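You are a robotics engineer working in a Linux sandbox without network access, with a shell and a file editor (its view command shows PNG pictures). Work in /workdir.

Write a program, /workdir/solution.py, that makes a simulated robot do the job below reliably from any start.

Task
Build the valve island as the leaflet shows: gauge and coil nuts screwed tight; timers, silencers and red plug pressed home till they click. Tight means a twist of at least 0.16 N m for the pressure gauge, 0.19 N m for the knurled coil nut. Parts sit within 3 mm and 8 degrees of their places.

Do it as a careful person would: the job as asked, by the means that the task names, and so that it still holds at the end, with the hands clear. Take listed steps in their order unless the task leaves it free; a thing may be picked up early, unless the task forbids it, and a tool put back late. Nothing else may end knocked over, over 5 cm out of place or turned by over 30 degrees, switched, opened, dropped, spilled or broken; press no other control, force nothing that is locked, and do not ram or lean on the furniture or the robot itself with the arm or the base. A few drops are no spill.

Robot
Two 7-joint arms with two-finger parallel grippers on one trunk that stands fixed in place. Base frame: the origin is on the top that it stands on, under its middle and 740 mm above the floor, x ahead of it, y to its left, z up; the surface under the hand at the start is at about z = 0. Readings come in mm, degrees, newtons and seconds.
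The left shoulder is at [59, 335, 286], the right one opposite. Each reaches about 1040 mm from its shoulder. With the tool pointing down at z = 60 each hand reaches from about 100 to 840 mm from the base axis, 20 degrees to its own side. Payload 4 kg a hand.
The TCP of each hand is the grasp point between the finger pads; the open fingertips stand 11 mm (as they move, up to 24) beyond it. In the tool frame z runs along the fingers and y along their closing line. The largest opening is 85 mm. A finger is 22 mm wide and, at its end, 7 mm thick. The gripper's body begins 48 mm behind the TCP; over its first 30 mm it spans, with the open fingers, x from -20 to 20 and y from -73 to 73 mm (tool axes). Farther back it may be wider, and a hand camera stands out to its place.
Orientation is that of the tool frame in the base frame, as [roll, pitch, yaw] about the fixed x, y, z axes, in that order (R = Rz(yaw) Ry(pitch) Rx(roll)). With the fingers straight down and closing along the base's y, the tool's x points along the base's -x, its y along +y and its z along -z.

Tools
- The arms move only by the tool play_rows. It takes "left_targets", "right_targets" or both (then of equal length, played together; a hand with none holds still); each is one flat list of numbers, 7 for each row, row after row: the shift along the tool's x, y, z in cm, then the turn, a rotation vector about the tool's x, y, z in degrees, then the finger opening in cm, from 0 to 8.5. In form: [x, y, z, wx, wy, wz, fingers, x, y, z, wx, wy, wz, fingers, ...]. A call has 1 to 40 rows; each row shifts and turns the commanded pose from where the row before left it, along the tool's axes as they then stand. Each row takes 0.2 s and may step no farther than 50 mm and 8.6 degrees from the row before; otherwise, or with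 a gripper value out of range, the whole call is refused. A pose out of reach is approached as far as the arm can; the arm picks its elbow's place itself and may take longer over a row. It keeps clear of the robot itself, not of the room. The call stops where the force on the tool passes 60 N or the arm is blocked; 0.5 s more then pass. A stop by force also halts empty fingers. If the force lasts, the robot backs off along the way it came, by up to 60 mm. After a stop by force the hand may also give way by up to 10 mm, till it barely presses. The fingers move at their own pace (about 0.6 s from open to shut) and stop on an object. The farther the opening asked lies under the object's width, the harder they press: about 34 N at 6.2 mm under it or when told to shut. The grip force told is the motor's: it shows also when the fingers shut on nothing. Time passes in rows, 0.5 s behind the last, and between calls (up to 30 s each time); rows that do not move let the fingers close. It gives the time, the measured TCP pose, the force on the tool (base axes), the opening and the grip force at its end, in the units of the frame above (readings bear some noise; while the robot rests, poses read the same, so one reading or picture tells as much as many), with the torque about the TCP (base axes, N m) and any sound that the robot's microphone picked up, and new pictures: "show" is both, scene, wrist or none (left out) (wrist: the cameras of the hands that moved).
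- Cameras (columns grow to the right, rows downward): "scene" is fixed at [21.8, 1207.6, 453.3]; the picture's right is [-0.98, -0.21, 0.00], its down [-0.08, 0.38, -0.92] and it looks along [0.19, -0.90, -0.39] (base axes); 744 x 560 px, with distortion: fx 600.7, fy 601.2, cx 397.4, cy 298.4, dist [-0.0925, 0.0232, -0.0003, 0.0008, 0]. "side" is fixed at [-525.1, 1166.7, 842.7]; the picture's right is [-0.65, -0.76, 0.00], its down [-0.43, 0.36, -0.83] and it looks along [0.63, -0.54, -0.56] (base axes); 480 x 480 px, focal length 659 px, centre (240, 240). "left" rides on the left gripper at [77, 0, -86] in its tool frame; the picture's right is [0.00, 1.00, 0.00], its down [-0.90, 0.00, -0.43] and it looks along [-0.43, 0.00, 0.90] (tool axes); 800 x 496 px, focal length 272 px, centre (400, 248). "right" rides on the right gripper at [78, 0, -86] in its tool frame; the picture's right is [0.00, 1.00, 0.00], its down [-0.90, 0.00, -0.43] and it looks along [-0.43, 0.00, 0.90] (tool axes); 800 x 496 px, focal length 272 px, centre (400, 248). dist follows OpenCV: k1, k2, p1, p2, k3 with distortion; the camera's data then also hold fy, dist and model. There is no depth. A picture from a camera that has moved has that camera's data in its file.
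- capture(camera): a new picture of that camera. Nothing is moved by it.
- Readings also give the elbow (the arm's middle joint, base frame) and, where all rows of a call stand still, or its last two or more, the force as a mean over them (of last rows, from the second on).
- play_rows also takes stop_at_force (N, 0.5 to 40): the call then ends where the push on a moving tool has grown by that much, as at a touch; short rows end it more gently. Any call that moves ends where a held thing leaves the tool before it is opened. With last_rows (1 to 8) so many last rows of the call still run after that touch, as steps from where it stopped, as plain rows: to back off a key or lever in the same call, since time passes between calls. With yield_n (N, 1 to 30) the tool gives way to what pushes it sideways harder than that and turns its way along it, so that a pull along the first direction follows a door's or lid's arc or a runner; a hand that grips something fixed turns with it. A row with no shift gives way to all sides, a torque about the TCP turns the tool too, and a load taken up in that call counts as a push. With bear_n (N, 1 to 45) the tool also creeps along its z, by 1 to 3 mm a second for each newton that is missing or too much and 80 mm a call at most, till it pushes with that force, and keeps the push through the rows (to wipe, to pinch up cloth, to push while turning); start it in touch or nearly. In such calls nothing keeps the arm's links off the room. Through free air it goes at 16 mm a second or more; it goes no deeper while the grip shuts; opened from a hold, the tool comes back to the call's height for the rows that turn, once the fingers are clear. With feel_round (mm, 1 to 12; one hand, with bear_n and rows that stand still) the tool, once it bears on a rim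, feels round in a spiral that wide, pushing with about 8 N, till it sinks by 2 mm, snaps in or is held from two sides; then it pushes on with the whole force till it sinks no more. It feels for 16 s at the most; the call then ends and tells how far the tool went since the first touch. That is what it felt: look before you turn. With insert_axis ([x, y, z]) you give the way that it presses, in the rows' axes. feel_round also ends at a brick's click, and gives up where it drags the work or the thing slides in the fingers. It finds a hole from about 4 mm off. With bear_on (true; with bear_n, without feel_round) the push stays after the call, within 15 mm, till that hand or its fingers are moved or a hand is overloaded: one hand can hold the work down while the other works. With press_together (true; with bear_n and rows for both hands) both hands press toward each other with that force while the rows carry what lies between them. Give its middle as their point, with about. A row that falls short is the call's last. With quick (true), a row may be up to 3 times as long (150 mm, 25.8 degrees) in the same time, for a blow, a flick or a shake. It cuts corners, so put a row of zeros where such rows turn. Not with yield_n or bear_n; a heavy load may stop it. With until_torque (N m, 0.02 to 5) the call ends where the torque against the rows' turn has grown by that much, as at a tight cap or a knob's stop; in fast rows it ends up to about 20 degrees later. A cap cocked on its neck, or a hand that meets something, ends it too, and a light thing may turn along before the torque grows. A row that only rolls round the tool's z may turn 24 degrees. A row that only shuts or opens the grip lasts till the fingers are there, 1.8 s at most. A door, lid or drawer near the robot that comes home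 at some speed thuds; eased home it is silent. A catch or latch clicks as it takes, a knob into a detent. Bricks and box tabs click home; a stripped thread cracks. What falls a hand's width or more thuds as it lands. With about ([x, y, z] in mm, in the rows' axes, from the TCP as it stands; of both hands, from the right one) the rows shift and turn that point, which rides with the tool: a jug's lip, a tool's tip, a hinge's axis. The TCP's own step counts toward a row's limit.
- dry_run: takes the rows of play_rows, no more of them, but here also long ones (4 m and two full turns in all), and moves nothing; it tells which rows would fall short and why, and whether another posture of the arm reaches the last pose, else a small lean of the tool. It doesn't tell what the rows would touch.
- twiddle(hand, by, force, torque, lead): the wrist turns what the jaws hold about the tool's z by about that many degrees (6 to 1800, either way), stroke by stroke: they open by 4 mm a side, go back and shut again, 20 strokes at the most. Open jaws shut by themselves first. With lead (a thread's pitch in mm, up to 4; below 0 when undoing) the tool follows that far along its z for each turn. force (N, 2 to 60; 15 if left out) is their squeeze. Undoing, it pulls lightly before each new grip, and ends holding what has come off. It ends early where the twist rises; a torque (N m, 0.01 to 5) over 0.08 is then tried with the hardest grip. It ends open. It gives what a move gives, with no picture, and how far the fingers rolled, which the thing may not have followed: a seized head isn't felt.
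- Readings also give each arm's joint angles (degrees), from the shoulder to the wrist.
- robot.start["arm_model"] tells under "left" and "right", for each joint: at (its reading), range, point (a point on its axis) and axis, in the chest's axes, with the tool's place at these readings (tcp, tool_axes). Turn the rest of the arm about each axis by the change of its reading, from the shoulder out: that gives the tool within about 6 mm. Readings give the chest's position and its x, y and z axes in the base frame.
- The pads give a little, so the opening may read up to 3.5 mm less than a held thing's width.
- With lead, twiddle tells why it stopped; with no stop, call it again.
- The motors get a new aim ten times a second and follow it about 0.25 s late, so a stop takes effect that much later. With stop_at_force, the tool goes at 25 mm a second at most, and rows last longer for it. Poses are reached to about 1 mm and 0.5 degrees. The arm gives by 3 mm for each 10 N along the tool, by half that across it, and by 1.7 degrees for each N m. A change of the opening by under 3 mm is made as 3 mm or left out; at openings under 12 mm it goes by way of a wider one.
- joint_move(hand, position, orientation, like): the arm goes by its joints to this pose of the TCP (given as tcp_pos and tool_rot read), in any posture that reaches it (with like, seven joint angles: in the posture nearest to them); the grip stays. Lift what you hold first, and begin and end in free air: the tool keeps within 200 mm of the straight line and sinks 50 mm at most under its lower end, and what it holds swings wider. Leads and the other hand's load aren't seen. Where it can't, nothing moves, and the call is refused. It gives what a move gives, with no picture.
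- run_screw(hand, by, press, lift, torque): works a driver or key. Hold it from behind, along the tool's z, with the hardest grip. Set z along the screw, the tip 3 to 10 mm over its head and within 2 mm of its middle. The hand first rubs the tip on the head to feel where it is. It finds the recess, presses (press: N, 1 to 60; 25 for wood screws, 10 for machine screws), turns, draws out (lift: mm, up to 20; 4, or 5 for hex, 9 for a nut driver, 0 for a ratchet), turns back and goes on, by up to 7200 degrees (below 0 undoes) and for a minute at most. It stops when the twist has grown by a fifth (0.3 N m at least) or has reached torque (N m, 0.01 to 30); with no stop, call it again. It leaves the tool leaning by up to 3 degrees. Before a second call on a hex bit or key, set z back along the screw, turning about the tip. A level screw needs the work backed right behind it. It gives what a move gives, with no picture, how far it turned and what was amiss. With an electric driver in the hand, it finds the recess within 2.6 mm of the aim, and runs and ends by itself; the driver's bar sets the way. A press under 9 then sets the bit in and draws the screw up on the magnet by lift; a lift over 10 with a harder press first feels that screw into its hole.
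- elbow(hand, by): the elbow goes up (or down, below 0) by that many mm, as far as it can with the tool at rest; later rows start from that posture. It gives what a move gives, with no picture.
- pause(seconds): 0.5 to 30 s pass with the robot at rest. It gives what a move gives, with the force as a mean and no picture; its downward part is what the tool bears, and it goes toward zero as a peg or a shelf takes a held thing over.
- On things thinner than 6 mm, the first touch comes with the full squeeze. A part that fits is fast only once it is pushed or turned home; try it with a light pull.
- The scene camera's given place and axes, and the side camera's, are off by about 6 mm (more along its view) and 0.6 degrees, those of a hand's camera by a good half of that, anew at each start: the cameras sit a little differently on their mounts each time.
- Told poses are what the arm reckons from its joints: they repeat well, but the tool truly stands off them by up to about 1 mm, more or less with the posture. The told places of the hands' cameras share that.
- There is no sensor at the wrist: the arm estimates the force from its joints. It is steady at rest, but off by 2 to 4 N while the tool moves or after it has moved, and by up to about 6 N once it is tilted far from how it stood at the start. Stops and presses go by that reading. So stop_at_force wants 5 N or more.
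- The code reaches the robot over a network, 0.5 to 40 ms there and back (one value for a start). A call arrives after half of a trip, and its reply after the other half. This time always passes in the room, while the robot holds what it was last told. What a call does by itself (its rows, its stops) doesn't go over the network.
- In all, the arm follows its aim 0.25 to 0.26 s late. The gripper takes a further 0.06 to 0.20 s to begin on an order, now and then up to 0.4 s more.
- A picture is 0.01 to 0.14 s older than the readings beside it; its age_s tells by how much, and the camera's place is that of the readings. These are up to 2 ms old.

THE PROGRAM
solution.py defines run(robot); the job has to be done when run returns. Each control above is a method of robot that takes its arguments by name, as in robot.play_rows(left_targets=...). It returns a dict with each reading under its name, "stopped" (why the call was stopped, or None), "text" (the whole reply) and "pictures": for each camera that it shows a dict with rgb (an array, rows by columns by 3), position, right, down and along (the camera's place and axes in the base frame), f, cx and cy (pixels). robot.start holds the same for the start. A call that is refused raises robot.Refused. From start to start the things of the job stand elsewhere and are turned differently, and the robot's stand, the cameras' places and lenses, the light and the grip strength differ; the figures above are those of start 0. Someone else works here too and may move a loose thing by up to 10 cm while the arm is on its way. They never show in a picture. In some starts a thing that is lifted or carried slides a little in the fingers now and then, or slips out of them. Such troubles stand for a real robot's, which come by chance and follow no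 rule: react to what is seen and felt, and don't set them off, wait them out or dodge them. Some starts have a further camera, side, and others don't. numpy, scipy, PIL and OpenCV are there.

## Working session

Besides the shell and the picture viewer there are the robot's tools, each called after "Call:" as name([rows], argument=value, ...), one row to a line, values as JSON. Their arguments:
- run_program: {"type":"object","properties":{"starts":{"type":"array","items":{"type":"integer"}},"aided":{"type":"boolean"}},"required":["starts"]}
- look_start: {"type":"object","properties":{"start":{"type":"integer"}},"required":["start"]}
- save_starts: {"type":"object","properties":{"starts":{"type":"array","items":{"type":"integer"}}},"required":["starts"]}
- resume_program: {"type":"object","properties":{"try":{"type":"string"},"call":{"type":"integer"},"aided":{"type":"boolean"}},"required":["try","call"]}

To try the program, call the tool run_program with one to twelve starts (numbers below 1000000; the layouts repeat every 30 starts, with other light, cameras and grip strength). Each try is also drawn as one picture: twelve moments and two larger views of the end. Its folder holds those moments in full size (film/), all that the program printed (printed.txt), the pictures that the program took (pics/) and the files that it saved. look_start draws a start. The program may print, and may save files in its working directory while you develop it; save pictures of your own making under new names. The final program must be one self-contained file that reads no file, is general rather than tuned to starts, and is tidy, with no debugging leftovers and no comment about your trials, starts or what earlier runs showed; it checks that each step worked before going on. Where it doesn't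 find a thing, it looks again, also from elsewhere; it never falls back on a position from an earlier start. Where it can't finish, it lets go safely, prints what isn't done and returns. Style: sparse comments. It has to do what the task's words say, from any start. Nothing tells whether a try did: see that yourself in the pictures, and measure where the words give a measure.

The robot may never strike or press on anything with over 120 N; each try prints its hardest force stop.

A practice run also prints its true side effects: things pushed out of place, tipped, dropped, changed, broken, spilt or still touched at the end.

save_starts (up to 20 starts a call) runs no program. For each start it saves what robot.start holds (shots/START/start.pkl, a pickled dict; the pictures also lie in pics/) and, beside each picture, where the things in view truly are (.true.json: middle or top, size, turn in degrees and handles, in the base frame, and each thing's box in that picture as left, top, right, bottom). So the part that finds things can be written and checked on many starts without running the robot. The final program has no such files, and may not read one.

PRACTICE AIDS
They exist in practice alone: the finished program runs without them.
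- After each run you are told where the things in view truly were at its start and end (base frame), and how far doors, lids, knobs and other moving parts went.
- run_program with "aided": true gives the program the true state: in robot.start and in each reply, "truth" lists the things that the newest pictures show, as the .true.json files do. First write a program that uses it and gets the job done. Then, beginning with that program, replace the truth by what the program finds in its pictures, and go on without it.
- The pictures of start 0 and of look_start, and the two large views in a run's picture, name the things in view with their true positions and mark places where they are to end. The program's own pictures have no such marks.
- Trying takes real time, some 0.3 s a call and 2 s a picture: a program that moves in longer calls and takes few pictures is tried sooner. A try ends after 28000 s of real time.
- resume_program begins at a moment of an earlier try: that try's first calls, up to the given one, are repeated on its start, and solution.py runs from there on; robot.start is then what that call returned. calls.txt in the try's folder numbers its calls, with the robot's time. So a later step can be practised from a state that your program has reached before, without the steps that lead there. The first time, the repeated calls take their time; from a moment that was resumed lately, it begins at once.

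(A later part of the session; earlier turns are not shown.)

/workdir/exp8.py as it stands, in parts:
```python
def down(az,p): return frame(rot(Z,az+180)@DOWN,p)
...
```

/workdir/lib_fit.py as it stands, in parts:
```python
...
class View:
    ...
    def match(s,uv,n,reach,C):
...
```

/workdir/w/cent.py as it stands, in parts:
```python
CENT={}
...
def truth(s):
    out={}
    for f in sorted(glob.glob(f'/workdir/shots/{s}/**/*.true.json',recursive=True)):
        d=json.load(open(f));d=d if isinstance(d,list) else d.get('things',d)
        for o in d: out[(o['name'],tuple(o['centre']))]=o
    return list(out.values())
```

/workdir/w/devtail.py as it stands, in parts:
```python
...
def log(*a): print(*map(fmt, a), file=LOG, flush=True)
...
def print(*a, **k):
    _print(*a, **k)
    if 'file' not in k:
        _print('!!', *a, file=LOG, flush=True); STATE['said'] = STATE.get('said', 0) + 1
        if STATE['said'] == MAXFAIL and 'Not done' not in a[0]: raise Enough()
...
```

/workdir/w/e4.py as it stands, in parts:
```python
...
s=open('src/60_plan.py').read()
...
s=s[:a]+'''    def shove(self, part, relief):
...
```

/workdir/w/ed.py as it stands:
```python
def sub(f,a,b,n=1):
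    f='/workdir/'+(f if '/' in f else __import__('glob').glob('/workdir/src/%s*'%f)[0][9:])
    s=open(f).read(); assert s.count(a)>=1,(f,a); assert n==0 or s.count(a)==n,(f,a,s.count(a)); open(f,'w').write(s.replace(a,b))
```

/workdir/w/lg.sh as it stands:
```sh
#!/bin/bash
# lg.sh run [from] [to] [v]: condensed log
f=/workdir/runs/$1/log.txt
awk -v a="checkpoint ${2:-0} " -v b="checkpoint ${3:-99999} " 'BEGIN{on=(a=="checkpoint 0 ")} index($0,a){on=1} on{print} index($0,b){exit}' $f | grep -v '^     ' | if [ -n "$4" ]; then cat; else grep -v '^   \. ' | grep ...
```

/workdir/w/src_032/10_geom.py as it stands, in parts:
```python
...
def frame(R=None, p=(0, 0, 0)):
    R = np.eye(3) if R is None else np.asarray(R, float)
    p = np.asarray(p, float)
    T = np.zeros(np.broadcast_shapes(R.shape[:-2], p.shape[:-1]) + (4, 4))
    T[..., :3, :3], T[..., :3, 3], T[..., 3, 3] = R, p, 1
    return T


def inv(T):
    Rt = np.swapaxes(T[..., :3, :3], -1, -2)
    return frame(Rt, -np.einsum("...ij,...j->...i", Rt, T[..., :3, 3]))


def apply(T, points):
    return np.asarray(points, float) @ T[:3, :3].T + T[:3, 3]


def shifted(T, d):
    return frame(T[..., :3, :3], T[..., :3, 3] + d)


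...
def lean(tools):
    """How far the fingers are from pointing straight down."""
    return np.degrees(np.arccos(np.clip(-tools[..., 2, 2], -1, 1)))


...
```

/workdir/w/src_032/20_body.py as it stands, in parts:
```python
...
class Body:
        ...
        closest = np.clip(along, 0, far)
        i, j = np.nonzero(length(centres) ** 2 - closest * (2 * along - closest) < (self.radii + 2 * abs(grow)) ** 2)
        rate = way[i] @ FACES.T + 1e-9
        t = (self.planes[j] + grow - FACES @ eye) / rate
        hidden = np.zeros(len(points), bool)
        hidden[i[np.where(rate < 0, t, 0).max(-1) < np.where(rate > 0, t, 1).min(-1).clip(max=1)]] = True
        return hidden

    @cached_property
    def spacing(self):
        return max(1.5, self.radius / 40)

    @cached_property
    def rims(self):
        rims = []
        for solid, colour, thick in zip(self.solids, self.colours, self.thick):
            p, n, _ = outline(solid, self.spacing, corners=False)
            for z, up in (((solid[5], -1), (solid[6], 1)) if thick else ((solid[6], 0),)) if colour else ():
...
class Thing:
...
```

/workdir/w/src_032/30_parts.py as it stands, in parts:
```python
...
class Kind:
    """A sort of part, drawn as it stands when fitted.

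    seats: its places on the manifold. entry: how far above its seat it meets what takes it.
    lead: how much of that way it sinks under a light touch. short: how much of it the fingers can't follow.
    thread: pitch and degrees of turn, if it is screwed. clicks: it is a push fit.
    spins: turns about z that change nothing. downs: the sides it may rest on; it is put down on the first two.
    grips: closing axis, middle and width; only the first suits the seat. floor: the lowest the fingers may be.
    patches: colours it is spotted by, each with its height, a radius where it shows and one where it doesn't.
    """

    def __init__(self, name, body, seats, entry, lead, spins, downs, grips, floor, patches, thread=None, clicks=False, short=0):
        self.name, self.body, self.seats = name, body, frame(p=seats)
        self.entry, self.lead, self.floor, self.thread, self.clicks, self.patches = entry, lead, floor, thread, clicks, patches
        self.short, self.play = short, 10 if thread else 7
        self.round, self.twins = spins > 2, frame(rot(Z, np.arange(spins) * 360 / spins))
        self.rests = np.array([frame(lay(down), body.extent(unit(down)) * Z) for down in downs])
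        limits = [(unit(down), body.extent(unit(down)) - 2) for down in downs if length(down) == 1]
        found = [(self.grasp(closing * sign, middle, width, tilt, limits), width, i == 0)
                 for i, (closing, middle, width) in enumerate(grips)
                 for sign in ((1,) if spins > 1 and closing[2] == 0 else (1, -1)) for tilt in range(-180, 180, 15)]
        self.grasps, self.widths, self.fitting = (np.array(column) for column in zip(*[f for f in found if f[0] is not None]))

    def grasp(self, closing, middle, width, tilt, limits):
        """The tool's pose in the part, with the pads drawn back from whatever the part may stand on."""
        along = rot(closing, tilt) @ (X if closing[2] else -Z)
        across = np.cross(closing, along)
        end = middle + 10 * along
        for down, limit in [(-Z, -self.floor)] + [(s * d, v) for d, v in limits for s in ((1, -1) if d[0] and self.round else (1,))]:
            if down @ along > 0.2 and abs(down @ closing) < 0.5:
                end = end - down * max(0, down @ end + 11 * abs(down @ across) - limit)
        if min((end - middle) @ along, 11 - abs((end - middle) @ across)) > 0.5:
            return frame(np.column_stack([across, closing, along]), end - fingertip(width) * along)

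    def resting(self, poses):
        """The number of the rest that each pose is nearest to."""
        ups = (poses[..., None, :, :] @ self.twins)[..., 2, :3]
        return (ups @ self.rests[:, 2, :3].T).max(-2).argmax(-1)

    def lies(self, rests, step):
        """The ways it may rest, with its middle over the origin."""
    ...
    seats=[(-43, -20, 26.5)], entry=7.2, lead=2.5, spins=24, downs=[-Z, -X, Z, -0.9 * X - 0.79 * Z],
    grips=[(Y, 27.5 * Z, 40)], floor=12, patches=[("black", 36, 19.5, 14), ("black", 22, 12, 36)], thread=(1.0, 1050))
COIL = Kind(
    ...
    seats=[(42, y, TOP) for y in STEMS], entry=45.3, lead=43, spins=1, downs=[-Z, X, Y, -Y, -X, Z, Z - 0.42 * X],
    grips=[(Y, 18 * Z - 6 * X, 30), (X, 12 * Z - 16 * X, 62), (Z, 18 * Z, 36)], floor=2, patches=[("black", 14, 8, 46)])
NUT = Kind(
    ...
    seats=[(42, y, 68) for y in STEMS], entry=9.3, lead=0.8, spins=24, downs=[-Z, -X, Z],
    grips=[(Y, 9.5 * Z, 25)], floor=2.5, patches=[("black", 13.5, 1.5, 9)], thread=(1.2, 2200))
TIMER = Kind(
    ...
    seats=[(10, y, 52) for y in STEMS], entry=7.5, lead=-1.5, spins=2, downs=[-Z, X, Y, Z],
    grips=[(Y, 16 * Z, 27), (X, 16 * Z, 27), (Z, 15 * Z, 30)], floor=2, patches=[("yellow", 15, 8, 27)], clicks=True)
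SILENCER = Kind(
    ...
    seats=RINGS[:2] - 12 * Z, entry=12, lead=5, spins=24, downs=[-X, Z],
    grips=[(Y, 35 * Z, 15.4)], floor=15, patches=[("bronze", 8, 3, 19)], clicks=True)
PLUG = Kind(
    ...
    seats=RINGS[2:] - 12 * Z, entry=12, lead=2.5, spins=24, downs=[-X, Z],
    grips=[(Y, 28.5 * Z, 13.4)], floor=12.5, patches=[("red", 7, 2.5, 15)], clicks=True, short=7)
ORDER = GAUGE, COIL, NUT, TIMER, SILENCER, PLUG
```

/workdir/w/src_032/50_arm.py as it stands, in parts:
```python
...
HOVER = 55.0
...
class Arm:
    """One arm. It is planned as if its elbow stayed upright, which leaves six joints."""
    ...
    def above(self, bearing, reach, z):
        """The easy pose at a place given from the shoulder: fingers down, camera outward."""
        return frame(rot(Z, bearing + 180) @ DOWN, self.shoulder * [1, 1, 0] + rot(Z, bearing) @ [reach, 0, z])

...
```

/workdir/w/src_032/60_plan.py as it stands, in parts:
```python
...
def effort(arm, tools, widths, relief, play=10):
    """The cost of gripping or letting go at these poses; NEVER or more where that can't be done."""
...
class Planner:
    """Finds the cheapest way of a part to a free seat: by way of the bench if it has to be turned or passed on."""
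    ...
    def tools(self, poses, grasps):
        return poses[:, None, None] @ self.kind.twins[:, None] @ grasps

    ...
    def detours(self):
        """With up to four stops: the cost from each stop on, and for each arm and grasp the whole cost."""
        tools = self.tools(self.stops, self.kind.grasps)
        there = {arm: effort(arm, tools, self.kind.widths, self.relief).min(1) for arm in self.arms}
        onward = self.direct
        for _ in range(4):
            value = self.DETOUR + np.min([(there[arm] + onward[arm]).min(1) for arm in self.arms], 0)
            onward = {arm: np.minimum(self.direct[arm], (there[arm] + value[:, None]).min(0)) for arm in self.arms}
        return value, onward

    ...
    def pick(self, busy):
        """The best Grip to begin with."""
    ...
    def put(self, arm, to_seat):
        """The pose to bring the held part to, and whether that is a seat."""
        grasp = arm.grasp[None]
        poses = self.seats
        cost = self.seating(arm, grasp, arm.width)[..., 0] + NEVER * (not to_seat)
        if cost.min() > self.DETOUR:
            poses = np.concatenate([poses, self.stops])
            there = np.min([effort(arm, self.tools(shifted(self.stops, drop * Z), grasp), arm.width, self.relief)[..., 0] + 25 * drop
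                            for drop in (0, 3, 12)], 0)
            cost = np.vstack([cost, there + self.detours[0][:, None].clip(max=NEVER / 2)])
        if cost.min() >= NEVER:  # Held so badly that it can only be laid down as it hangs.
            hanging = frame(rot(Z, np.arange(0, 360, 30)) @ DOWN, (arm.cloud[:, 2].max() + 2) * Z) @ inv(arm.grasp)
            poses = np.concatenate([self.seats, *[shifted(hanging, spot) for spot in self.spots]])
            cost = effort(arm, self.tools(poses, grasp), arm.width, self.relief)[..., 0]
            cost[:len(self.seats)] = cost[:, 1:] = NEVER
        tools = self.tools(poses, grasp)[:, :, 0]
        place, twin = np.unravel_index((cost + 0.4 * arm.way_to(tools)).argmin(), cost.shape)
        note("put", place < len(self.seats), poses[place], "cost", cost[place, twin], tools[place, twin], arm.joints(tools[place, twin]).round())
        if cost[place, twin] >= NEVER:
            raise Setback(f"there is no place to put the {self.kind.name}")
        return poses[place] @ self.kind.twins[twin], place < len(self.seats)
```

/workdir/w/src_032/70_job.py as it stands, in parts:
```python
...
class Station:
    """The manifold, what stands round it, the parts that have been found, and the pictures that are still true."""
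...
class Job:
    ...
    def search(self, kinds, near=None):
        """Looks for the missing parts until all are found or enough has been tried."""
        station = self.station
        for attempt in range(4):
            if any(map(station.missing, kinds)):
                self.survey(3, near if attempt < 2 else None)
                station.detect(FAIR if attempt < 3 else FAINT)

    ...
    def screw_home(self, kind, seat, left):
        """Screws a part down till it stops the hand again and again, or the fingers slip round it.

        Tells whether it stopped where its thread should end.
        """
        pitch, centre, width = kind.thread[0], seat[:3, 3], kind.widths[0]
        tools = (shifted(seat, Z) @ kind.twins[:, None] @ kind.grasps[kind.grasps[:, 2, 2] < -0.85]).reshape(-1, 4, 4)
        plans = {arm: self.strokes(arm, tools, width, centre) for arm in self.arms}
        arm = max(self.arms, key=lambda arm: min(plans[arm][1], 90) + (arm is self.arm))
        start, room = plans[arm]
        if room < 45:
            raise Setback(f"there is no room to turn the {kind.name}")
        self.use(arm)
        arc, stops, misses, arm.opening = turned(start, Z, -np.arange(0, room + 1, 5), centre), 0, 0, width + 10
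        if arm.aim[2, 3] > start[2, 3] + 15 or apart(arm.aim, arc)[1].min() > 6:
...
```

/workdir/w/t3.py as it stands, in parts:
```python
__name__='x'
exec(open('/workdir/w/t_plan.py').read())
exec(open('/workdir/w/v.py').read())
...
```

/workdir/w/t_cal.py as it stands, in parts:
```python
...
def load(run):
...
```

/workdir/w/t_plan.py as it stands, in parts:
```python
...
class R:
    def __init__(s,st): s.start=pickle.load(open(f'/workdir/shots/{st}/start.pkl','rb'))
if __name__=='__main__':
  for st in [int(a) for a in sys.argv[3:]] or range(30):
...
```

View /workdir/runs/032_start30/film.png

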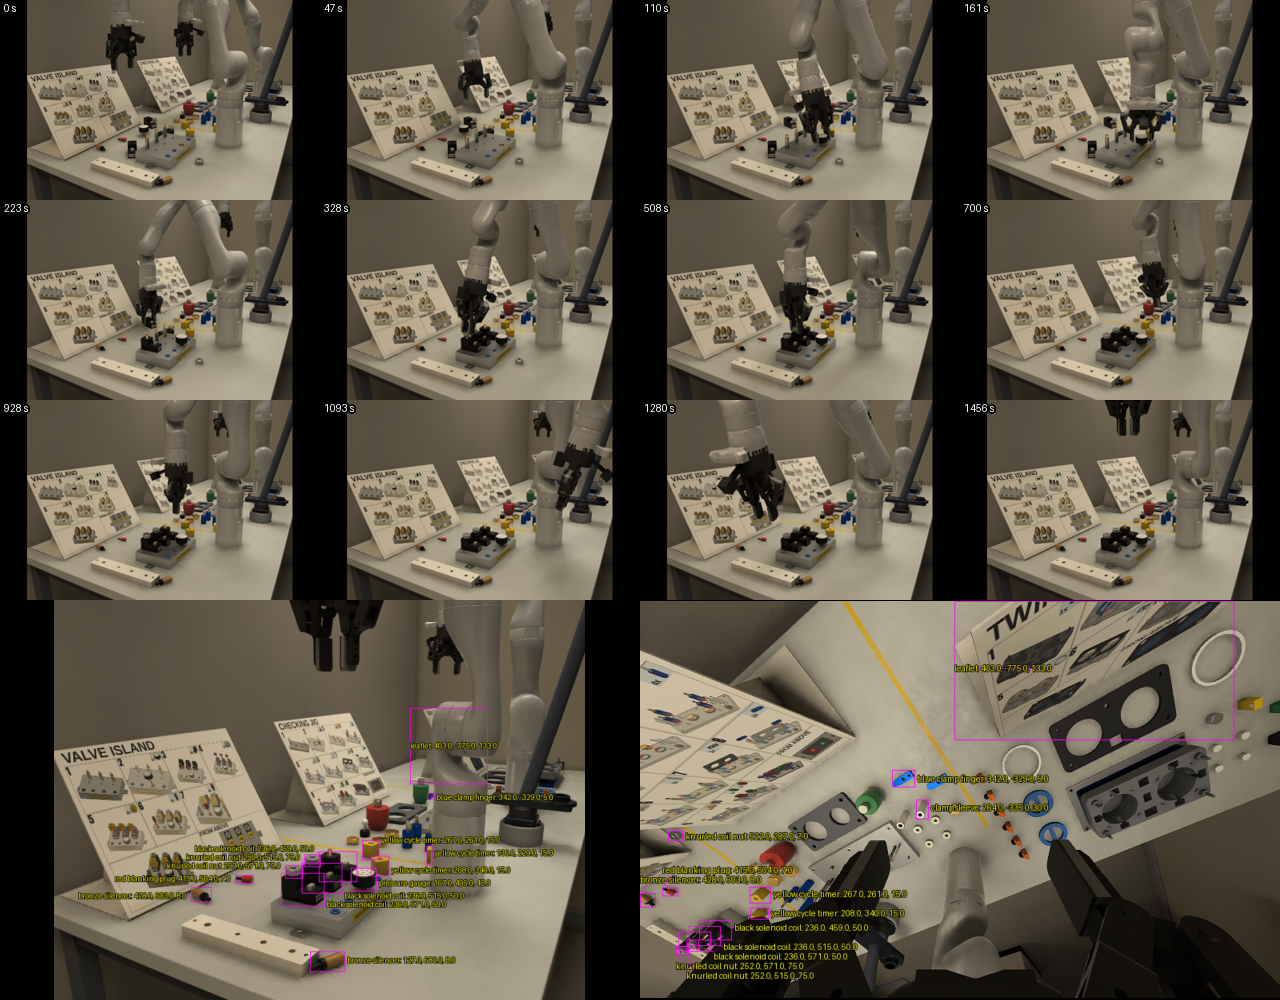

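```bash
cd /workdir; cat w/cent.py | head -20; python - <<'EOF'
import json,glob
T=json.load(open(glob.glob('/workdir/shots/0/pics/*scene.true.json')[0]))
T=T if isinstance(T,list) else T.get('things',T)
for o in T:
    print({k:v for k,v in o.items() if k not in('box',)})
EOF
cat > w/t_flip.py <<'EOF'
exec(open('/workdir/w/t_plan.py').read().split("if __name__")[0])
import random
kinds=[ORDER[int(c)] for c in sys.argv[1]]
for st,rel in ((0,(150,-60)),(4,(150,-45)),(2,(-130,-120)),(3,(170,80))):
  for k in kinds:
    for r in range(len(k.rests)):
        t=time.time();rb=R(st);arms=[Arm(rb,s) for s in ('left','right')]
        base=frame(p=[*CENT[st],0]);S=Station();S.base=base
        S.fitted=[Thing(o.body,s,o) for o in ORDER[:ORDER.index(k)] for s in base@o.seats]
        busy=arms[0] if CENT[st][1]>400 else arms[1]
        for a,b in zip(arms,(80,-30)): a.aim=a.above(b,340,400)
        arms[1-arms.index(busy)].toll=8
        part=Thing(k.body,shifted(random.Random(st+r).choice(list(k.lies(k.rests[[r]],15))),apply(base,[*rel,0])),k);S.loose=[part];s=''
        for it in range(7):
            try:
                G=Planner([part],base@k.seats,base,arms,S.things).pick(busy);arm=busy=G.arm
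                if G.push is not None: s+=' SHOVE%d'%G.cost;break
                S.loose=[];arm.aim=G.tool;arm.grasp=inv(part.pose)@G.tool;arm.width=G.width;arm.part=part
                pose,seat=Planner([part],base@k.seats,base,arms,S.things).put(arm,G.fitting)
                s+=' %s%s[%d:%d>%d]%s'%(arm.side[0],'^'*(G.play==5),G.cost,lean(G.tool),lean(pose@arm.grasp),'S' if seat else k.resting(pose))
                arm.aim=shifted(pose@arm.grasp,HOVER*Z);arm.part=None;part.pose=pose;S.loose=[part]
                if seat: break
            except Setback as e: s+=' FAIL';break
        print(st,k.name,r,s,'%.0fs'%(time.time()-t),flush=True)
EOF
export OMP_NUM_THREADS=1 OPENBLAS_NUM_THREADS=1; (timeout 560 python w/t_flip.py 0245 > w/p0.txt 2>&1 &  timeout 560 python w/t_flip.py 13 > w/p1.txt 2>&1; wait); cat w/p0.txt w/p1.txt
```

```text
CENT={}
for ss,c in (((0,12,15),(210,515)),((2,7,9,10,11,14,16,18,20,21,24,26,29),(260,565)),((27,),(160,565)),((4,6,13,17,28),(210,215)),((3,5,8,19,25),(260,165)),((1,22,),(260,215)),((23,),(260,165))):
    for s in ss: CENT[s]=c
import json,glob
def truth(s):
    out={}
    for f in sorted(glob.glob(f'/workdir/shots/{s}/**/*.true.json',recursive=True)):
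        d=json.load(open(f));d=d if isinstance(d,list) else d.get('things',d)
        for o in d: out[(o['name'],tuple(o['centre']))]=o
    return list(out.values())
{'name': 'black solenoid coil', 'centre': [286.0, 396.0, 18.0], 'size': [30.0, 62.0, 36.0], 'yaw': 81.0, 'tilt': 0, 'foot_top_z': [0.0, 36.0]}
{'name': 'black solenoid coil', 'centre': [414.0, 314.0, 18.0], 'size': [30.0, 62.0, 36.0], 'yaw': -114.0, 'tilt': 0, 'foot_top_z': [0.0, 36.0]}
{'name': 'black solenoid coil', 'centre': [310.0, 575.0, 18.0], 'size': [30.0, 62.0, 36.0], 'yaw': -142.0, 'tilt': 0, 'foot_top_z': [0.0, 36.0]}
{'name': 'bronze silencer', 'centre': [127.0, 680.0, 8.0], 'size': [16.0, 16.0, 50.0], 'yaw': -115.0, 'tilt': 90, 'foot_top_z': [0.0, 16.0]}
{'name': 'bronze silencer', 'centre': [428.0, 603.0, 8.0], 'size': [16.0, 16.0, 50.0], 'yaw': -15.0, 'tilt': 90, 'foot_top_z': [0.0, 16.0]}
{'name': 'red blanking plug', 'centre': [415.0, 504.0, 7.0], 'size': [14.0, 14.0, 32.0], 'yaw': 17.0, 'tilt': 90, 'foot_top_z': [0.0, 14.0]}
{'name': 'pressure gauge', 'centre': [376.0, 414.0, 19.0], 'size': [40.0, 40.0, 37.0], 'yaw': -180.0, 'tilt': 0, 'foot_top_z': [0.0, 37.0]}
{'name': 'knurled coil nut', 'centre': [316.0, 297.0, 7.0], 'size': [25.0, 25.0, 14.0], 'yaw': -61.0, 'tilt': 0, 'foot_top_z': [0.0, 14.0]}
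{'name': 'yellow cycle timer', 'centre': [267.0, 261.0, 15.0], 'size': [27.0, 27.0, 30.0], 'yaw': 171.0, 'tilt': 0, 'foot_top_z': [0.0, 30.0]}
{'name': 'knurled coil nut', 'centre': [437.0, 243.0, 7.0], 'size': [25.0, 25.0, 14.0], 'yaw': 24.0, 'tilt': 0, 'foot_top_z': [0.0, 14.0]}
{'name': 'yellow cycle timer', 'centre': [136.0, 229.0, 15.0], 'size': [27.0, 27.0, 30.0], 'yaw': 105.0, 'tilt': 0, 'foot_top_z': [0.0, 30.0]}
{'name': 'knurled coil nut', 'centre': [90.0, 527.0, 7.0], 'size': [25.0, 25.0, 14.0], 'yaw': -128.0, 'tilt': 0, 'foot_top_z': [0.0, 14.0]}
{'name': 'yellow cycle timer', 'centre': [208.0, 340.0, 15.0], 'size': [27.0, 27.0, 30.0], 'yaw': -44.0, 'tilt': 0, 'foot_top_z': [0.0, 30.0]}
{'name': 'large red gauge cup', 'centre': [342.0, 66.0, 38.0], 'size': [58.0, 58.0, 76.0], 'yaw': -90.0, 'tilt': 0, 'foot_top_z': [0.0, 76.0]}
{'name': 'datum ball', 'centre': [342.0, 138.0, 22.0], 'size': [24.0, 24.0, 44.0], 'yaw': 180.0, 'tilt': 0, 'foot_top_z': [0.0, 44.0]}
{'name': 'leaflet', 'centre': [564.0, -90.0, 133.0], 'size': [420.0, 193.0, 265.0], 'yaw': -90.0, 'tilt': 0, 'foot_top_z': [0.0, 265.0]}
0 pressure gauge 0  l[10:15>15]S 0s
0 pressure gauge 1  l[64:15>15]1 l[24:59>29]S 1s
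0 pressure gauge 2  l[77:45>45]1 l[24:59>29]S 2s
0 pressure gauge 3  l[12:20>29]S 0s
0 coil nut 0  l[23:14>14]S 0s
0 coil nut 1  r[69:29>59]S 1s
0 coil nut 2  SHOVE562 4s
0 silencer 0  l[54:0>0]0 l[15:44>45]S 1s
0 silencer 1  l[65:45>45]0 l[17:29>59]S 1s
0 red plug 0  l[57:0>0]0 l[18:29>59]S 1s
0 red plug 1  SHOVE561 6s
4 pressure gauge 0  r[7:0>0]S 0s
4 pressure gauge 1  r[61:0>0]1 r[23:59>30]S 2s
4 pressure gauge 2  r[73:45>45]1 r[23:59>29]S 3s
4 pressure gauge 3  r[10:33>15]S 0s
4 coil nut 0  r[24:15>15]S 0s
4 coil nut 1  l[74:44>45]S 1s
4 coil nut 2  SHOVE562 6s
4 silencer 0  r[17:44>45]S 0s
4 silencer 1  r[67:45>45]0 r[19:44>45]S 2s
4 red plug 0  r[36:59>29]S 0s
4 red plug 1  SHOVE560 9s
2 pressure gauge 0  l[13:29>29]S 0s
2 pressure gauge 1  l[67:29>29]1 l[22:59>29]S 1s
2 pressure gauge 2  l[74:45>44]1 l[22:59>29]S 2s
2 pressure gauge 3  l[12:34>14]S 0s
2 coil nut 0  l[29:29>29]S 0s
2 coil nut 1  l^[87:29>29]1 l[35:44>45]S 4s
2 coil nut 2  SHOVE579 3s
2 silencer 0  l^[69:29>0]0 l[14:44>45]S 2s
2 silencer 1  l[65:45>44]0 l[15:44>44]S 1s
2 red plug 0  l^[76:29>0]0 l[16:44>45]S 1s
2 red plug 1  SHOVE572 4s
3 pressure gauge 0  r[7:0>0]S 0s
3 pressure gauge 1  r[24:59>29]S 0s
3 pressure gauge 2  r[74:45>45]1 r[23:59>30]S 3s
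3 pressure gauge 3  r[25:11>45]S 0s
3 coil nut 0  r[24:15>15]S 0s
3 coil nut 1  r[36:44>45]S 0s
3 coil nut 2  SHOVE562 5s
3 silencer 0  r[14:44>45]S 0s
3 silencer 1  r[64:45>45]0 r[13:44>45]S 2s
3 red plug 0  r[17:44>45]S 0s
3 red plug 1  SHOVE560 8s
0 coil 0  l[8:0>0]S 0s
0 coil 1  l[31:29>59]S 0s
0 coil 2  l[60:44>45]0 l[7:0>0]S 4s
0 coil 3  l[81:45>45]1 l[31:29>59]S 5s
0 coil 4  l[26:44>45]S 0s
0 coil 5  l[78:44>44]1 l[30:29>59]S 3s
0 coil 6  l[129:7>7]6 l[89:67>44]1 l[28:29>59]S 9s
0 timer 0  l[7:0>0]S 0s
0 timer 1  l[25:29>59]S 0s
0 timer 2  l[58:44>45]0 l[7:0>0]S 4s
0 timer 3  l[114:15>15]3 l[74:45>45]1 l[23:29>59]S 8s
4 coil 0  r[8:0>0]S 0s
4 coil 1  r[24:44>45]S 0s
4 coil 2  r[98:0>0]2 r[57:45>45]0 r[7:0>0]S 12s
4 coil 3  r[77:45>45]1 r[23:44>45]S 6s
4 coil 4  r[24:44>45]S 0s
4 coil 5  r[78:29>60]1 r[26:44>45]S 6s
4 coil 6  l[115:67>44]1 r[39:44>45]S 7s
4 timer 0  r[7:0>0]S 0s
4 timer 1  r[21:44>45]S 0s
4 timer 2  r[97:0>0]2 r[56:44>45]0 r[7:0>0]S 15s
4 timer 3  l[106:45>45]1 r[37:44>45]S 7s
2 coil 0  l[20:29>29]S 0s
2 coil 1  l[57:44>45]0 l[6:0>0]S 2s
2 coil 2  l[101:29>29]2 l[56:44>45]0 l[7:0>0]S 7s
2 coil 3  l[77:44>45]1 l[27:44>45]S 3s
2 coil 4  l[25:44>45]S 0s
2 coil 5  l[78:45>45]1 l[25:44>45]S 3s
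2 coil 6  l[130:37>37]6 l[84:67>44]1 l[24:44>45]S 9s
2 timer 0  l[19:29>29]S 0s
2 timer 1  l^[73:29>59]0 l[6:0>0]S 4s
2 timer 2  l[101:29>29]2 l[56:44>45]0 l[7:0>0]S 9s
2 timer 3  r[104:45>44]1 l[36:44>45]S 5s
3 coil 0  r[8:0>0]S 0s
3 coil 1  r[64:0>0]1 r[22:44>45]S 4s
3 coil 2  r[98:0>0]2 r[57:44>44]0 r[7:0>0]S 15s
3 coil 3  r[98:0>0]3 r[57:44>44]0 r[7:0>0]S 13s
3 coil 4  r[65:0>0]4 r[24:44>45]S 6s
3 coil 5  l[107:29>60]1 r[38:44>45]S 7s
3 coil 6  r[122:7>7]6 r[81:67>44]1 r[23:44>45]S 14s
3 timer 0  r[7:0>0]S 0s
3 timer 1  r[61:0>0]1 r[23:44>45]S 4s
3 timer 2  r[97:0>0]2 r[56:45>45]0 r[7:0>0]S 17s
3 timer 3  r[112:0>0]3 r[73:45>45]1 r[21:44>45]S 14s
```

```bash
cd /workdir; cat > w/e7.py <<'EOF'
exec(open('w/ed.py').read())
sub('30','''        found = [(self.grasp(closing * sign, middle, width, tilt, limits), width, i == 0)
                 for i, (closing, middle, width) in enumerate(grips)
                 for sign in ((1,) if spins > 1 and closing[2] == 0 else (1, -1)) for tilt in range(-180, 180, 15)]
''','''        found = [(self.grasp(closing * sign, middle, width, tilt, limits, overhang), width, i == 0)
                 for i, (closing, middle, width, overhang) in enumerate(grips)
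                 for sign in ((1,) if spins > 1 and closing[2] == 0 else (1, -1)) for tilt in range(-180, 180, 15)]
''')
sub('30','''    def grasp(self, closing, middle, width, tilt, limits):''','''    def grasp(self, closing, middle, width, tilt, limits, overhang):''')
sub('30','''11 * abs(down @ across) - limit)''','''11 * abs(down @ across) - limit - overhang * abs(down[0]))''')
sub('30','''    grips: closing axis, middle and width; only the first suits the seat. floor: the lowest the fingers may be.''',
'''    grips: closing axis, middle, width and how far the pads may jut out sideways; only the first suits the seat.
    floor: the lowest the fingers may be.''')
sub('30','[(Y, 27.5 * Z, 40)]','[(Y, 27.5 * Z, 40, 0)]')
sub('30','[(Y, 18 * Z - 6 * X, 30), (X, 12 * Z - 16 * X, 62), (Z, 18 * Z, 36)], floor=2, patches','[(Y, 18 * Z - 6 * X, 30, 0), (X, 12 * Z - 16 * X, 62, 0), (Z, 18 * Z, 36, 0)], floor=2,\n    patches')
sub('30','[(Y, 9.5 * Z, 25)]','[(Y, 9.5 * Z, 25, 0), (Y, 9 * Z, 25, 4)]')
sub('30','[(Y, 16 * Z, 27), (X, 16 * Z, 27), (Z, 15 * Z, 30)], floor=2, patches','[(Y, 16 * Z, 27, 0), (X, 16 * Z, 27, 0), (Z, 15 * Z, 30, 0)], floor=2,\n    patches')
sub('30','[(Y, 35 * Z, 15.4)]','[(Y, 35 * Z, 15.4, 0)]')
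sub('30','[(Y, 28.5 * Z, 13.4)], floor=12.5, patches','[(Y, 28.5 * Z, 13.4, 0), (Y, 20 * Z, 13.4, 4)], floor=12.5,\n    patches')
sub('60','''    @cached_property
    def direct(self):''','''    def stopping(self, arm, grasps, widths, drop):
        """Costs by stop, twin and grasp, with the part so far above the bench."""
        return effort(arm, self.tools(shifted(self.stops, drop * Z), grasps), widths, self.relief) + 15 * drop

    @cached_property
    def direct(self):''')
sub('60','''        tools = self.tools(self.stops, self.kind.grasps)
        there = {arm: effort(arm, tools, self.kind.widths, self.relief).min(1) for arm in self.arms}
        onward = self.direct
        for _ in range(4):
            value = self.DETOUR + np.min([(there[arm] + onward[arm]).min(1) for arm in self.arms], 0)
            onward = {arm: np.minimum(self.direct[arm], (there[arm] + value[:, None]).min(0)) for arm in self.arms}
''','''        there, above = ({arm: self.stopping(arm, self.kind.grasps, self.kind.widths, drop).min(1) for arm in self.arms} for drop in (0, 4))
        onward = self.direct
        for _ in range(4):
            value = self.DETOUR + np.min([(there[arm] + onward[arm]).min(1) for arm in self.arms], 0)
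            onward = {arm: np.minimum(self.direct[arm], (np.minimum(there[arm], above[arm]) + value[:, None]).min(0)) for arm in self.arms}
''')
sub('60','''            there = np.min([effort(arm, self.tools(shifted(self.stops, drop * Z), grasp), arm.width, self.relief)[..., 0] + 25 * drop
                            for drop in (0, 3, 12)], 0)
''','''            there = np.min([self.stopping(arm, grasp, arm.width, drop)[..., 0] for drop in (0, 4, 12)], 0)
''')
sub('70','''kind.grasps[kind.grasps[:, 2, 2] < -0.85]''','''kind.grasps[kind.fitting & (kind.grasps[:, 2, 2] < -0.85)]''')
EOF
python w/e7.py; export OMP_NUM_THREADS=1 OPENBLAS_NUM_THREADS=1; (timeout 560 python w/t_flip.py 2 > w/p0.txt 2>&1 &  timeout 560 python w/t_flip.py 5 > w/p1.txt 2>&1; wait); cat w/p0.txt w/p1.txt
python - <<'EOF'
import glob,re,numpy as np
for f in sorted(glob.glob('/workdir/runs/0[23]*/log.txt')):
    L=open(f).read().split('\n')
    for i,l in enumerate(L):
        m=re.match(r'!! Trying again: the (.*) slipped',l)
        if m:
            h=next(x for x in L[i::-1] if x.startswith('   . '));p=re.search(r'\[[^]]*\]',h).group(0)
            nx=[x for x in L[i:i+700] if x.startswith('found '+m.group(1))][:1]
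            print(f.split('/')[3],m.group(1),p,nx and nx[0][6+len(m.group(1)):].replace('> ',' ').split('x[')[0])
EOF
```

```text
0 coil nut 0  l[23:14>14]S 0s
0 coil nut 1  r[69:29>59]S 4s
0 coil nut 2  l[147:45>45]1 l[38:44>45]S 7s
4 coil nut 0  r[24:15>15]S 0s
4 coil nut 1  l[74:44>45]S 3s
4 coil nut 2  r[146:45>45]1 r[35:44>45]S 12s
2 coil nut 0  l[29:29>29]S 0s
2 coil nut 1  l^[87:29>29]1 l[35:44>45]S 7s
2 coil nut 2  l[146:45>44]1 l[36:44>44]S 7s
3 coil nut 0  r[24:15>15]S 0s
3 coil nut 1  r[36:44>45]S 0s
3 coil nut 2  r[146:45>45]1 r[36:29>59]S 11s
0 red plug 0  l[57:0>0]0 l[18:29>59]S 4s
0 red plug 1  l[128:45>45]0 l[18:29>59]S 8s
4 red plug 0  r[36:59>29]S 0s
4 red plug 1  r[145:45>45]0 r[34:59>30]S 12s
2 red plug 0  l^[76:29>0]0 l[16:44>45]S 4s
2 red plug 1  l[128:45>44]0 l[19:29>59]S 6s
3 red plug 0  r[17:44>45]S 0s
3 red plug 1  r[128:45>45]0 r[18:44>45]S 12s
023_start13 silencer [200.8,242.3,123.7]  [191.8,267.05,39.86] <[206.4, 286.5, 39.7] z[-0.6, -0.8, 0.01] 
023_start15 coil [412.9,687.1,110.2]  [425.59,683.94,18.18] <[426.7, 699.8, 0.1] z[-0.0, 0.0, 1.0] 
023_start15 coil [378.5,517.1,108.1]  [384.06,524.73,18.28] <[376.2, 511.0, 0.1] z[-0.0, -0.01, 1.0] 
023_start15 timer [307.9,448.0,148.0]  [302.7,500.1,13.69] <[294.5, 487.3, 13.6] z[0.54, 0.84, 0.01] 
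023_start2 coil [423.5,365.3,110.4]  [417.58,345.55,18.28] <[420.9, 361.1, 0.2] z[0.01, 0.01, 1.0] 
023_start7 coil [387.5,458.0,117.3]  [450.48,496.95,18.0] <[466.1, 500.6, 36.0] z[0.0, 0.0, -1.0] 
023_start7 silencer [429.0,657.7,139.3]  [426.24,648.78,7.79] <[434.5, 671.7, 7.8] z[-0.34, -0.94, -0.0] 
024_start18 coil [385.9,571.6,122.6]  [382.72,556.91,18.16] <[368.5, 549.5, 0.1] z[0.0, -0.01, 1.0] 
024_start18 timer [314.5,478.0,138.5]  [363.76,417.64,13.5] <[358.7, 431.9, 13.5] z[0.33, -0.94, 0.0] 
031_start38 timer [263.8,51.2,127.3]  [265.66,22.7,15.2] <[265.7, 22.7, 0.1] z[-0.0, -0.0, 1.0] 
031_start38 red plug [310.2,-43.7,73.5]  [303.66,-51.42,6.5] <[319.3, -49.1, 6.5] z[-0.99, -0.15, 0.0] 
031_start42 pressure gauge [333.4,616.5,104.5]  [369.19,633.02,20.33] <[359.6, 648.5, 20.7] z[0.53, -0.85, -0.02] 
031_start47 timer [237.2,339.7,151.6]  [177.49,343.39,13.63] <[192.5, 341.6, 13.8] z[-0.99, 0.12, -0.01] 
031_start51 red plug [340.6,668.3,95.1]  [310.28,692.79,6.52] <[295.4, 687.2, 6.5] z[0.94, 0.35, -0.0] 
031_start57 coil [-52.3,471.8,100.4]  [-45.1,441.64,18.3] <[-29.2, 440.3, 0.3] z[0.0, 0.01, 1.0] 
032_start30 coil nut [413.8,305.7,107.0] []
032_start33 silencer [354.5,16.8,275.7]  [372.61,85.31,7.8] <[372.3, 109.7, 7.8] z[0.01, -1.0, -0.0] 
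032_start35 pressure gauge [181.4,279.0,112.8]  [119.32,273.9,18.33] <[119.4, 273.9, 36.6] z[-0.0, 0.0, -1.0] 
032_start42 coil nut [311.0,333.0,109.9]  [350.77,299.87,7.04] <[350.8, 299.8, 0.0] z[-0.0, 0.0, 1.0] 
032_start46 red plug [262.7,466.8,134.4]  [213.24,402.54,6.52] <[228.6, 406.3, 6.5] z[-0.97, -0.24, -0.0] 
032_start47 coil nut [316.9,143.7,122.7]  [361.82,168.96,7.09] <[361.8, 169.0, 14.1] z[0.01, -0.0, -1.0] 
```

```bash
cd /workdir; python - <<'EOF'
exec(open('/workdir/w/cent.py').read())
for s in range(30):
    L=[(o['centre'][0]-CENT[s][0],o['centre'][1]-CENT[s][1],o['yaw'],o['size']) for o in truth(s) if o['name']=='leaflet']
    print(s,[l[:3] for l in sorted(L,key=lambda l:-l[1])])
EOF
```

```text
0 [(354.0, -605.0, -90.0)]
1 []
2 [(354.0, -605.0, -90.0)]
3 [(354.0, 0.0, -90.0)]
4 [(354.0, 0.0, -90.0)]
5 [(345.0, 18.0, -90.0)]
6 [(354.0, 0.0, -90.0)]
7 [(334.0, -15.0, -91.0)]
8 [(354.0, 0.0, -90.0)]
9 [(354.0, 0.0, -90.0)]
10 []
11 []
12 []
13 [(354.0, 0.0, -90.0)]
14 []
15 [(354.0, 0.0, -90.0), (354.0, -605.0, -90.0)]
16 [(354.0, -605.0, -90.0)]
17 []
18 [(354.0, -605.0, -90.0)]
19 [(354.0, 0.0, -90.0)]
20 [(354.0, -605.0, -90.0)]
21 [(338.0, -17.0, -92.0), (354.0, -605.0, -90.0)]
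22 [(354.0, 0.0, -90.0)]
23 []
24 [(354.0, -605.0, -90.0)]
25 [(354.0, 0.0, -90.0)]
26 [(354.0, -605.0, -90.0)]
27 [(354.0, 0.0, -90.0), (354.0, -605.0, -90.0)]
28 [(349.0, 16.0, -89.0)]
29 [(354.0, -605.0, -90.0)]
```

```bash
cd /workdir; W=200 bash w/lg.sh 032_start30 409 445 | grep -v '^height\|^local'; W=200 bash w/lg.sh 032_start30 562 591 | grep -v '^height\|^local';  W=200 bash w/lg.sh 032_start30 239 409 | grep '^found'; grep -n '^view' runs/032_start30/log.txt | sed -n 26,42p | cut -c1-100
```

```text
== checkpoint 409 fitted 6 cpu 171
found timer [135.92,229.35,15.33] <[135.8, 229.2, 0.2] z[0.01, 0.01, 1.0] x[0.96, 0.26, -0.01]> 0.66
found timer [208.43,340.66,15.28] <[208.5, 340.7, 0.1] z[-0.01, -0.0, 1.0] x[0.68, 0.74, 0.01]> 0.58
found timer [266.36,261.11,15.24] <[266.4, 261.0, 0.1] z[0.0, 0.01, 1.0] x[0.15, 0.99, -0.01]> 0.56
found silencer [129.11,681.47,7.86] <[139.5, 703.5, 7.7] z[-0.43, -0.91, 0.01] x[0.0, 0.01, 1.0]> 0.45
found silencer [427.57,600.18,7.81] <[404.0, 606.4, 7.8] z[0.97, -0.25, 0.0] x[-0.0, 0.0, 1.0]> 0.50
found red plug [417.34,504.01,6.63] <[432.4, 508.9, 5.4] z[-0.95, -0.31, 0.08] x[0.08, 0.02, 1.0]> 0.48
found coil nut [208.19,630.23,11.88] <[208.1, 623.9, 8.8] z[0.02, 0.9, 0.44] x[-0.03, -0.44, 0.9]> 0.21
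pick left coil nut [208.19,630.23,11.88] cost 37.04 <[208.2, 642.2, 34.9] z[0.01, -0.33, -0.95] x[0.03, 0.95, -0.33]> [70.0,42.0,108.0,-9.0,48.0,-11.0] None 25 10
  rests 1:0.17 1:0.34 0:0.14 2:0.15
confirm coil nut [-0.58,0.64,0.04] 179.03 0.34
pick left coil nut [207.62,630.87,11.87] cost 63.46 <[207.9, 622.7, 34.9] z[-0.02, 0.07, -1.0] x[0.01, 1.0, 0.07]> [61.0,32.0,132.0,11.0,14.0,-39.0] None 25 10
  rests 1:0.29 1:0.23 0:0.12 2:0.14
confirm coil nut [1.59,-0.28,0.01] 0.35 0.29
trouble 
!! Trying again: the coil nut isn't between the fingers.
== checkpoint 445 fitted 6 cpu 193
== checkpoint 562 fitted 6 cpu 274
found coil nut [280.75,437.24,12.0] <[273.8, 436.6, 12.0] z[1.0, 0.09, -0.0] x[0.0, -0.0, 1.0]> 0.21
pick left coil nut [280.75,437.24,12.0] cost 95.82 <[294.9, 438.6, 31.0] z[-0.14, -0.01, -0.99] x[0.99, 0.09, -0.14]> [22.0,32.0,134.0,6.0,22.0,11.0] None 24 5
  rests 1:0.07 1:0.04 0:0.02 2:0.02
confirm coil nut [0.49,-1.47,0.0] 2.49 0.07
trouble 
!! Trying again: the coil nut isn't where it was seen.
== checkpoint 591 fitted 6 cpu 297
found timer [265.9,262.69,15.21] <[265.9, 262.6, 0.1] z[-0.0, 0.0, 1.0] x[0.14, 0.99, -0.0]> 0.64
found timer [207.66,342.2,15.31] <[207.7, 342.1, 0.2] z[-0.0, 0.01, 1.0] x[0.7, 0.72, -0.0]> 0.62
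found timer [135.69,232.07,15.22] <[135.8, 232.1, 30.4] z[-0.0, 0.0, -1.0] x[0.25, -0.97, -0.0]> 0.54
found silencer [428.3,602.51,7.82] <[404.8, 608.7, 7.8] z[0.97, -0.26, 0.0] x[-0.0, 0.0, 1.0]> 0.53
found silencer [126.85,681.59,5.15] <[136.4, 704.0, 3.9] z[-0.39, -0.92, 0.05] x[0.02, 0.05, 1.0]> 0.42
found red plug [416.0,503.82,6.5] <[431.2, 508.4, 6.5] z[-0.96, -0.29, 0.0] x[0.0, 0.0, 1.0]> 0.56
725:view 26 <[434.0, 236.9, 85.7] z[0.13, 0.23, -0.97] x[-0.48, -0.84, -0.26]> [0.15,-0.05,-0.21] [0
746:view 27 <[372.9, 314.5, 138.5] z[-0.23, 0.13, -0.97] x[0.84, -0.48, -0.26]> [0.15,0.06,-0.06] [-
748:view 28 <[372.2, 315.1, 139.3] z[-0.26, 0.0, -0.97] x[0.97, 0.0, -0.26]> [0.11,0.01,-0.02] [-1.5
750:view 29 <[87.7, 514.8, 112.8] z[-0.34, 0.0, -0.94] x[-0.94, 0.0, 0.34]> [-0.02,-0.03,-0.04] [-0.
780:view 30 <[230.4, 637.2, 114.3] z[-0.17, 0.29, -0.94] x[-0.47, 0.82, 0.34]> [0.03,0.09,0.04] [-0.
782:view 31 <[-27.3, 514.4, 208.5] z[0.26, 0.01, -0.96] x[-0.97, -0.0, -0.26]> [0.04,-0.04,-0.06] [0
784:view 32 <[188.5, 236.4, 114.5] z[-0.0, 0.34, -0.94] x[0.0, 0.94, 0.34]> [0.02,0.08,-0.08] [-0.76
811:view 33 <[192.6, 315.8, 138.2] z[-0.22, 0.13, -0.97] x[0.84, -0.48, -0.26]> [0.19,-0.02,-0.01] [
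814:view 34 <[375.2, 703.6, 136.4] z[-0.26, -0.01, -0.97] x[0.97, -0.01, -0.26]> [0.19,0.03,-0.02] [
816:view 35 <[122.9, 667.8, 113.9] z[0.3, 0.17, -0.94] x[0.81, 0.47, 0.35]> [0.21,0.13,-0.06] [-1.43
848:view 36 <[192.1, 739.4, 133.8] z[-0.0, 0.0, -1.0] x[0.01, -1.0, -0.0]> [0.11,-0.08,-0.09] [-0.24
850:view 37 <[190.9, 315.6, 138.9] z[-0.22, 0.13, -0.97] x[0.84, -0.48, -0.26]> [0.18,0.08,-0.02] [-
852:view 38 <[-25.7, 514.8, 210.0] z[0.26, -0.0, -0.97] x[-0.97, 0.0, -0.26]> [0.04,0.05,-0.11] [0.0
878:view 39 <[-25.7, 514.8, 210.0] z[0.26, -0.0, -0.97] x[-0.97, 0.0, -0.26]> [0.01,0.13,-0.33] [0.4
888:view 40 <[206.9, 460.5, 151.0] z[0.0, 0.0, -1.0] x[1.0, 0.0, 0.0]> [0.23,0.01,-0.04] [-1.1,-0.04
900:view 41 <[337.0, 316.9, 133.8] z[0.01, 0.0, -1.0] x[1.0, 0.0, 0.01]> [0.15,0.09,-0.04] [-1.12,0.
902:view 42 <[204.6, 461.8, 139.5] z[0.13, -0.22, -0.97] x[-0.48, 0.84, -0.25]> [0.07,0.08,-0.1] [-0
```

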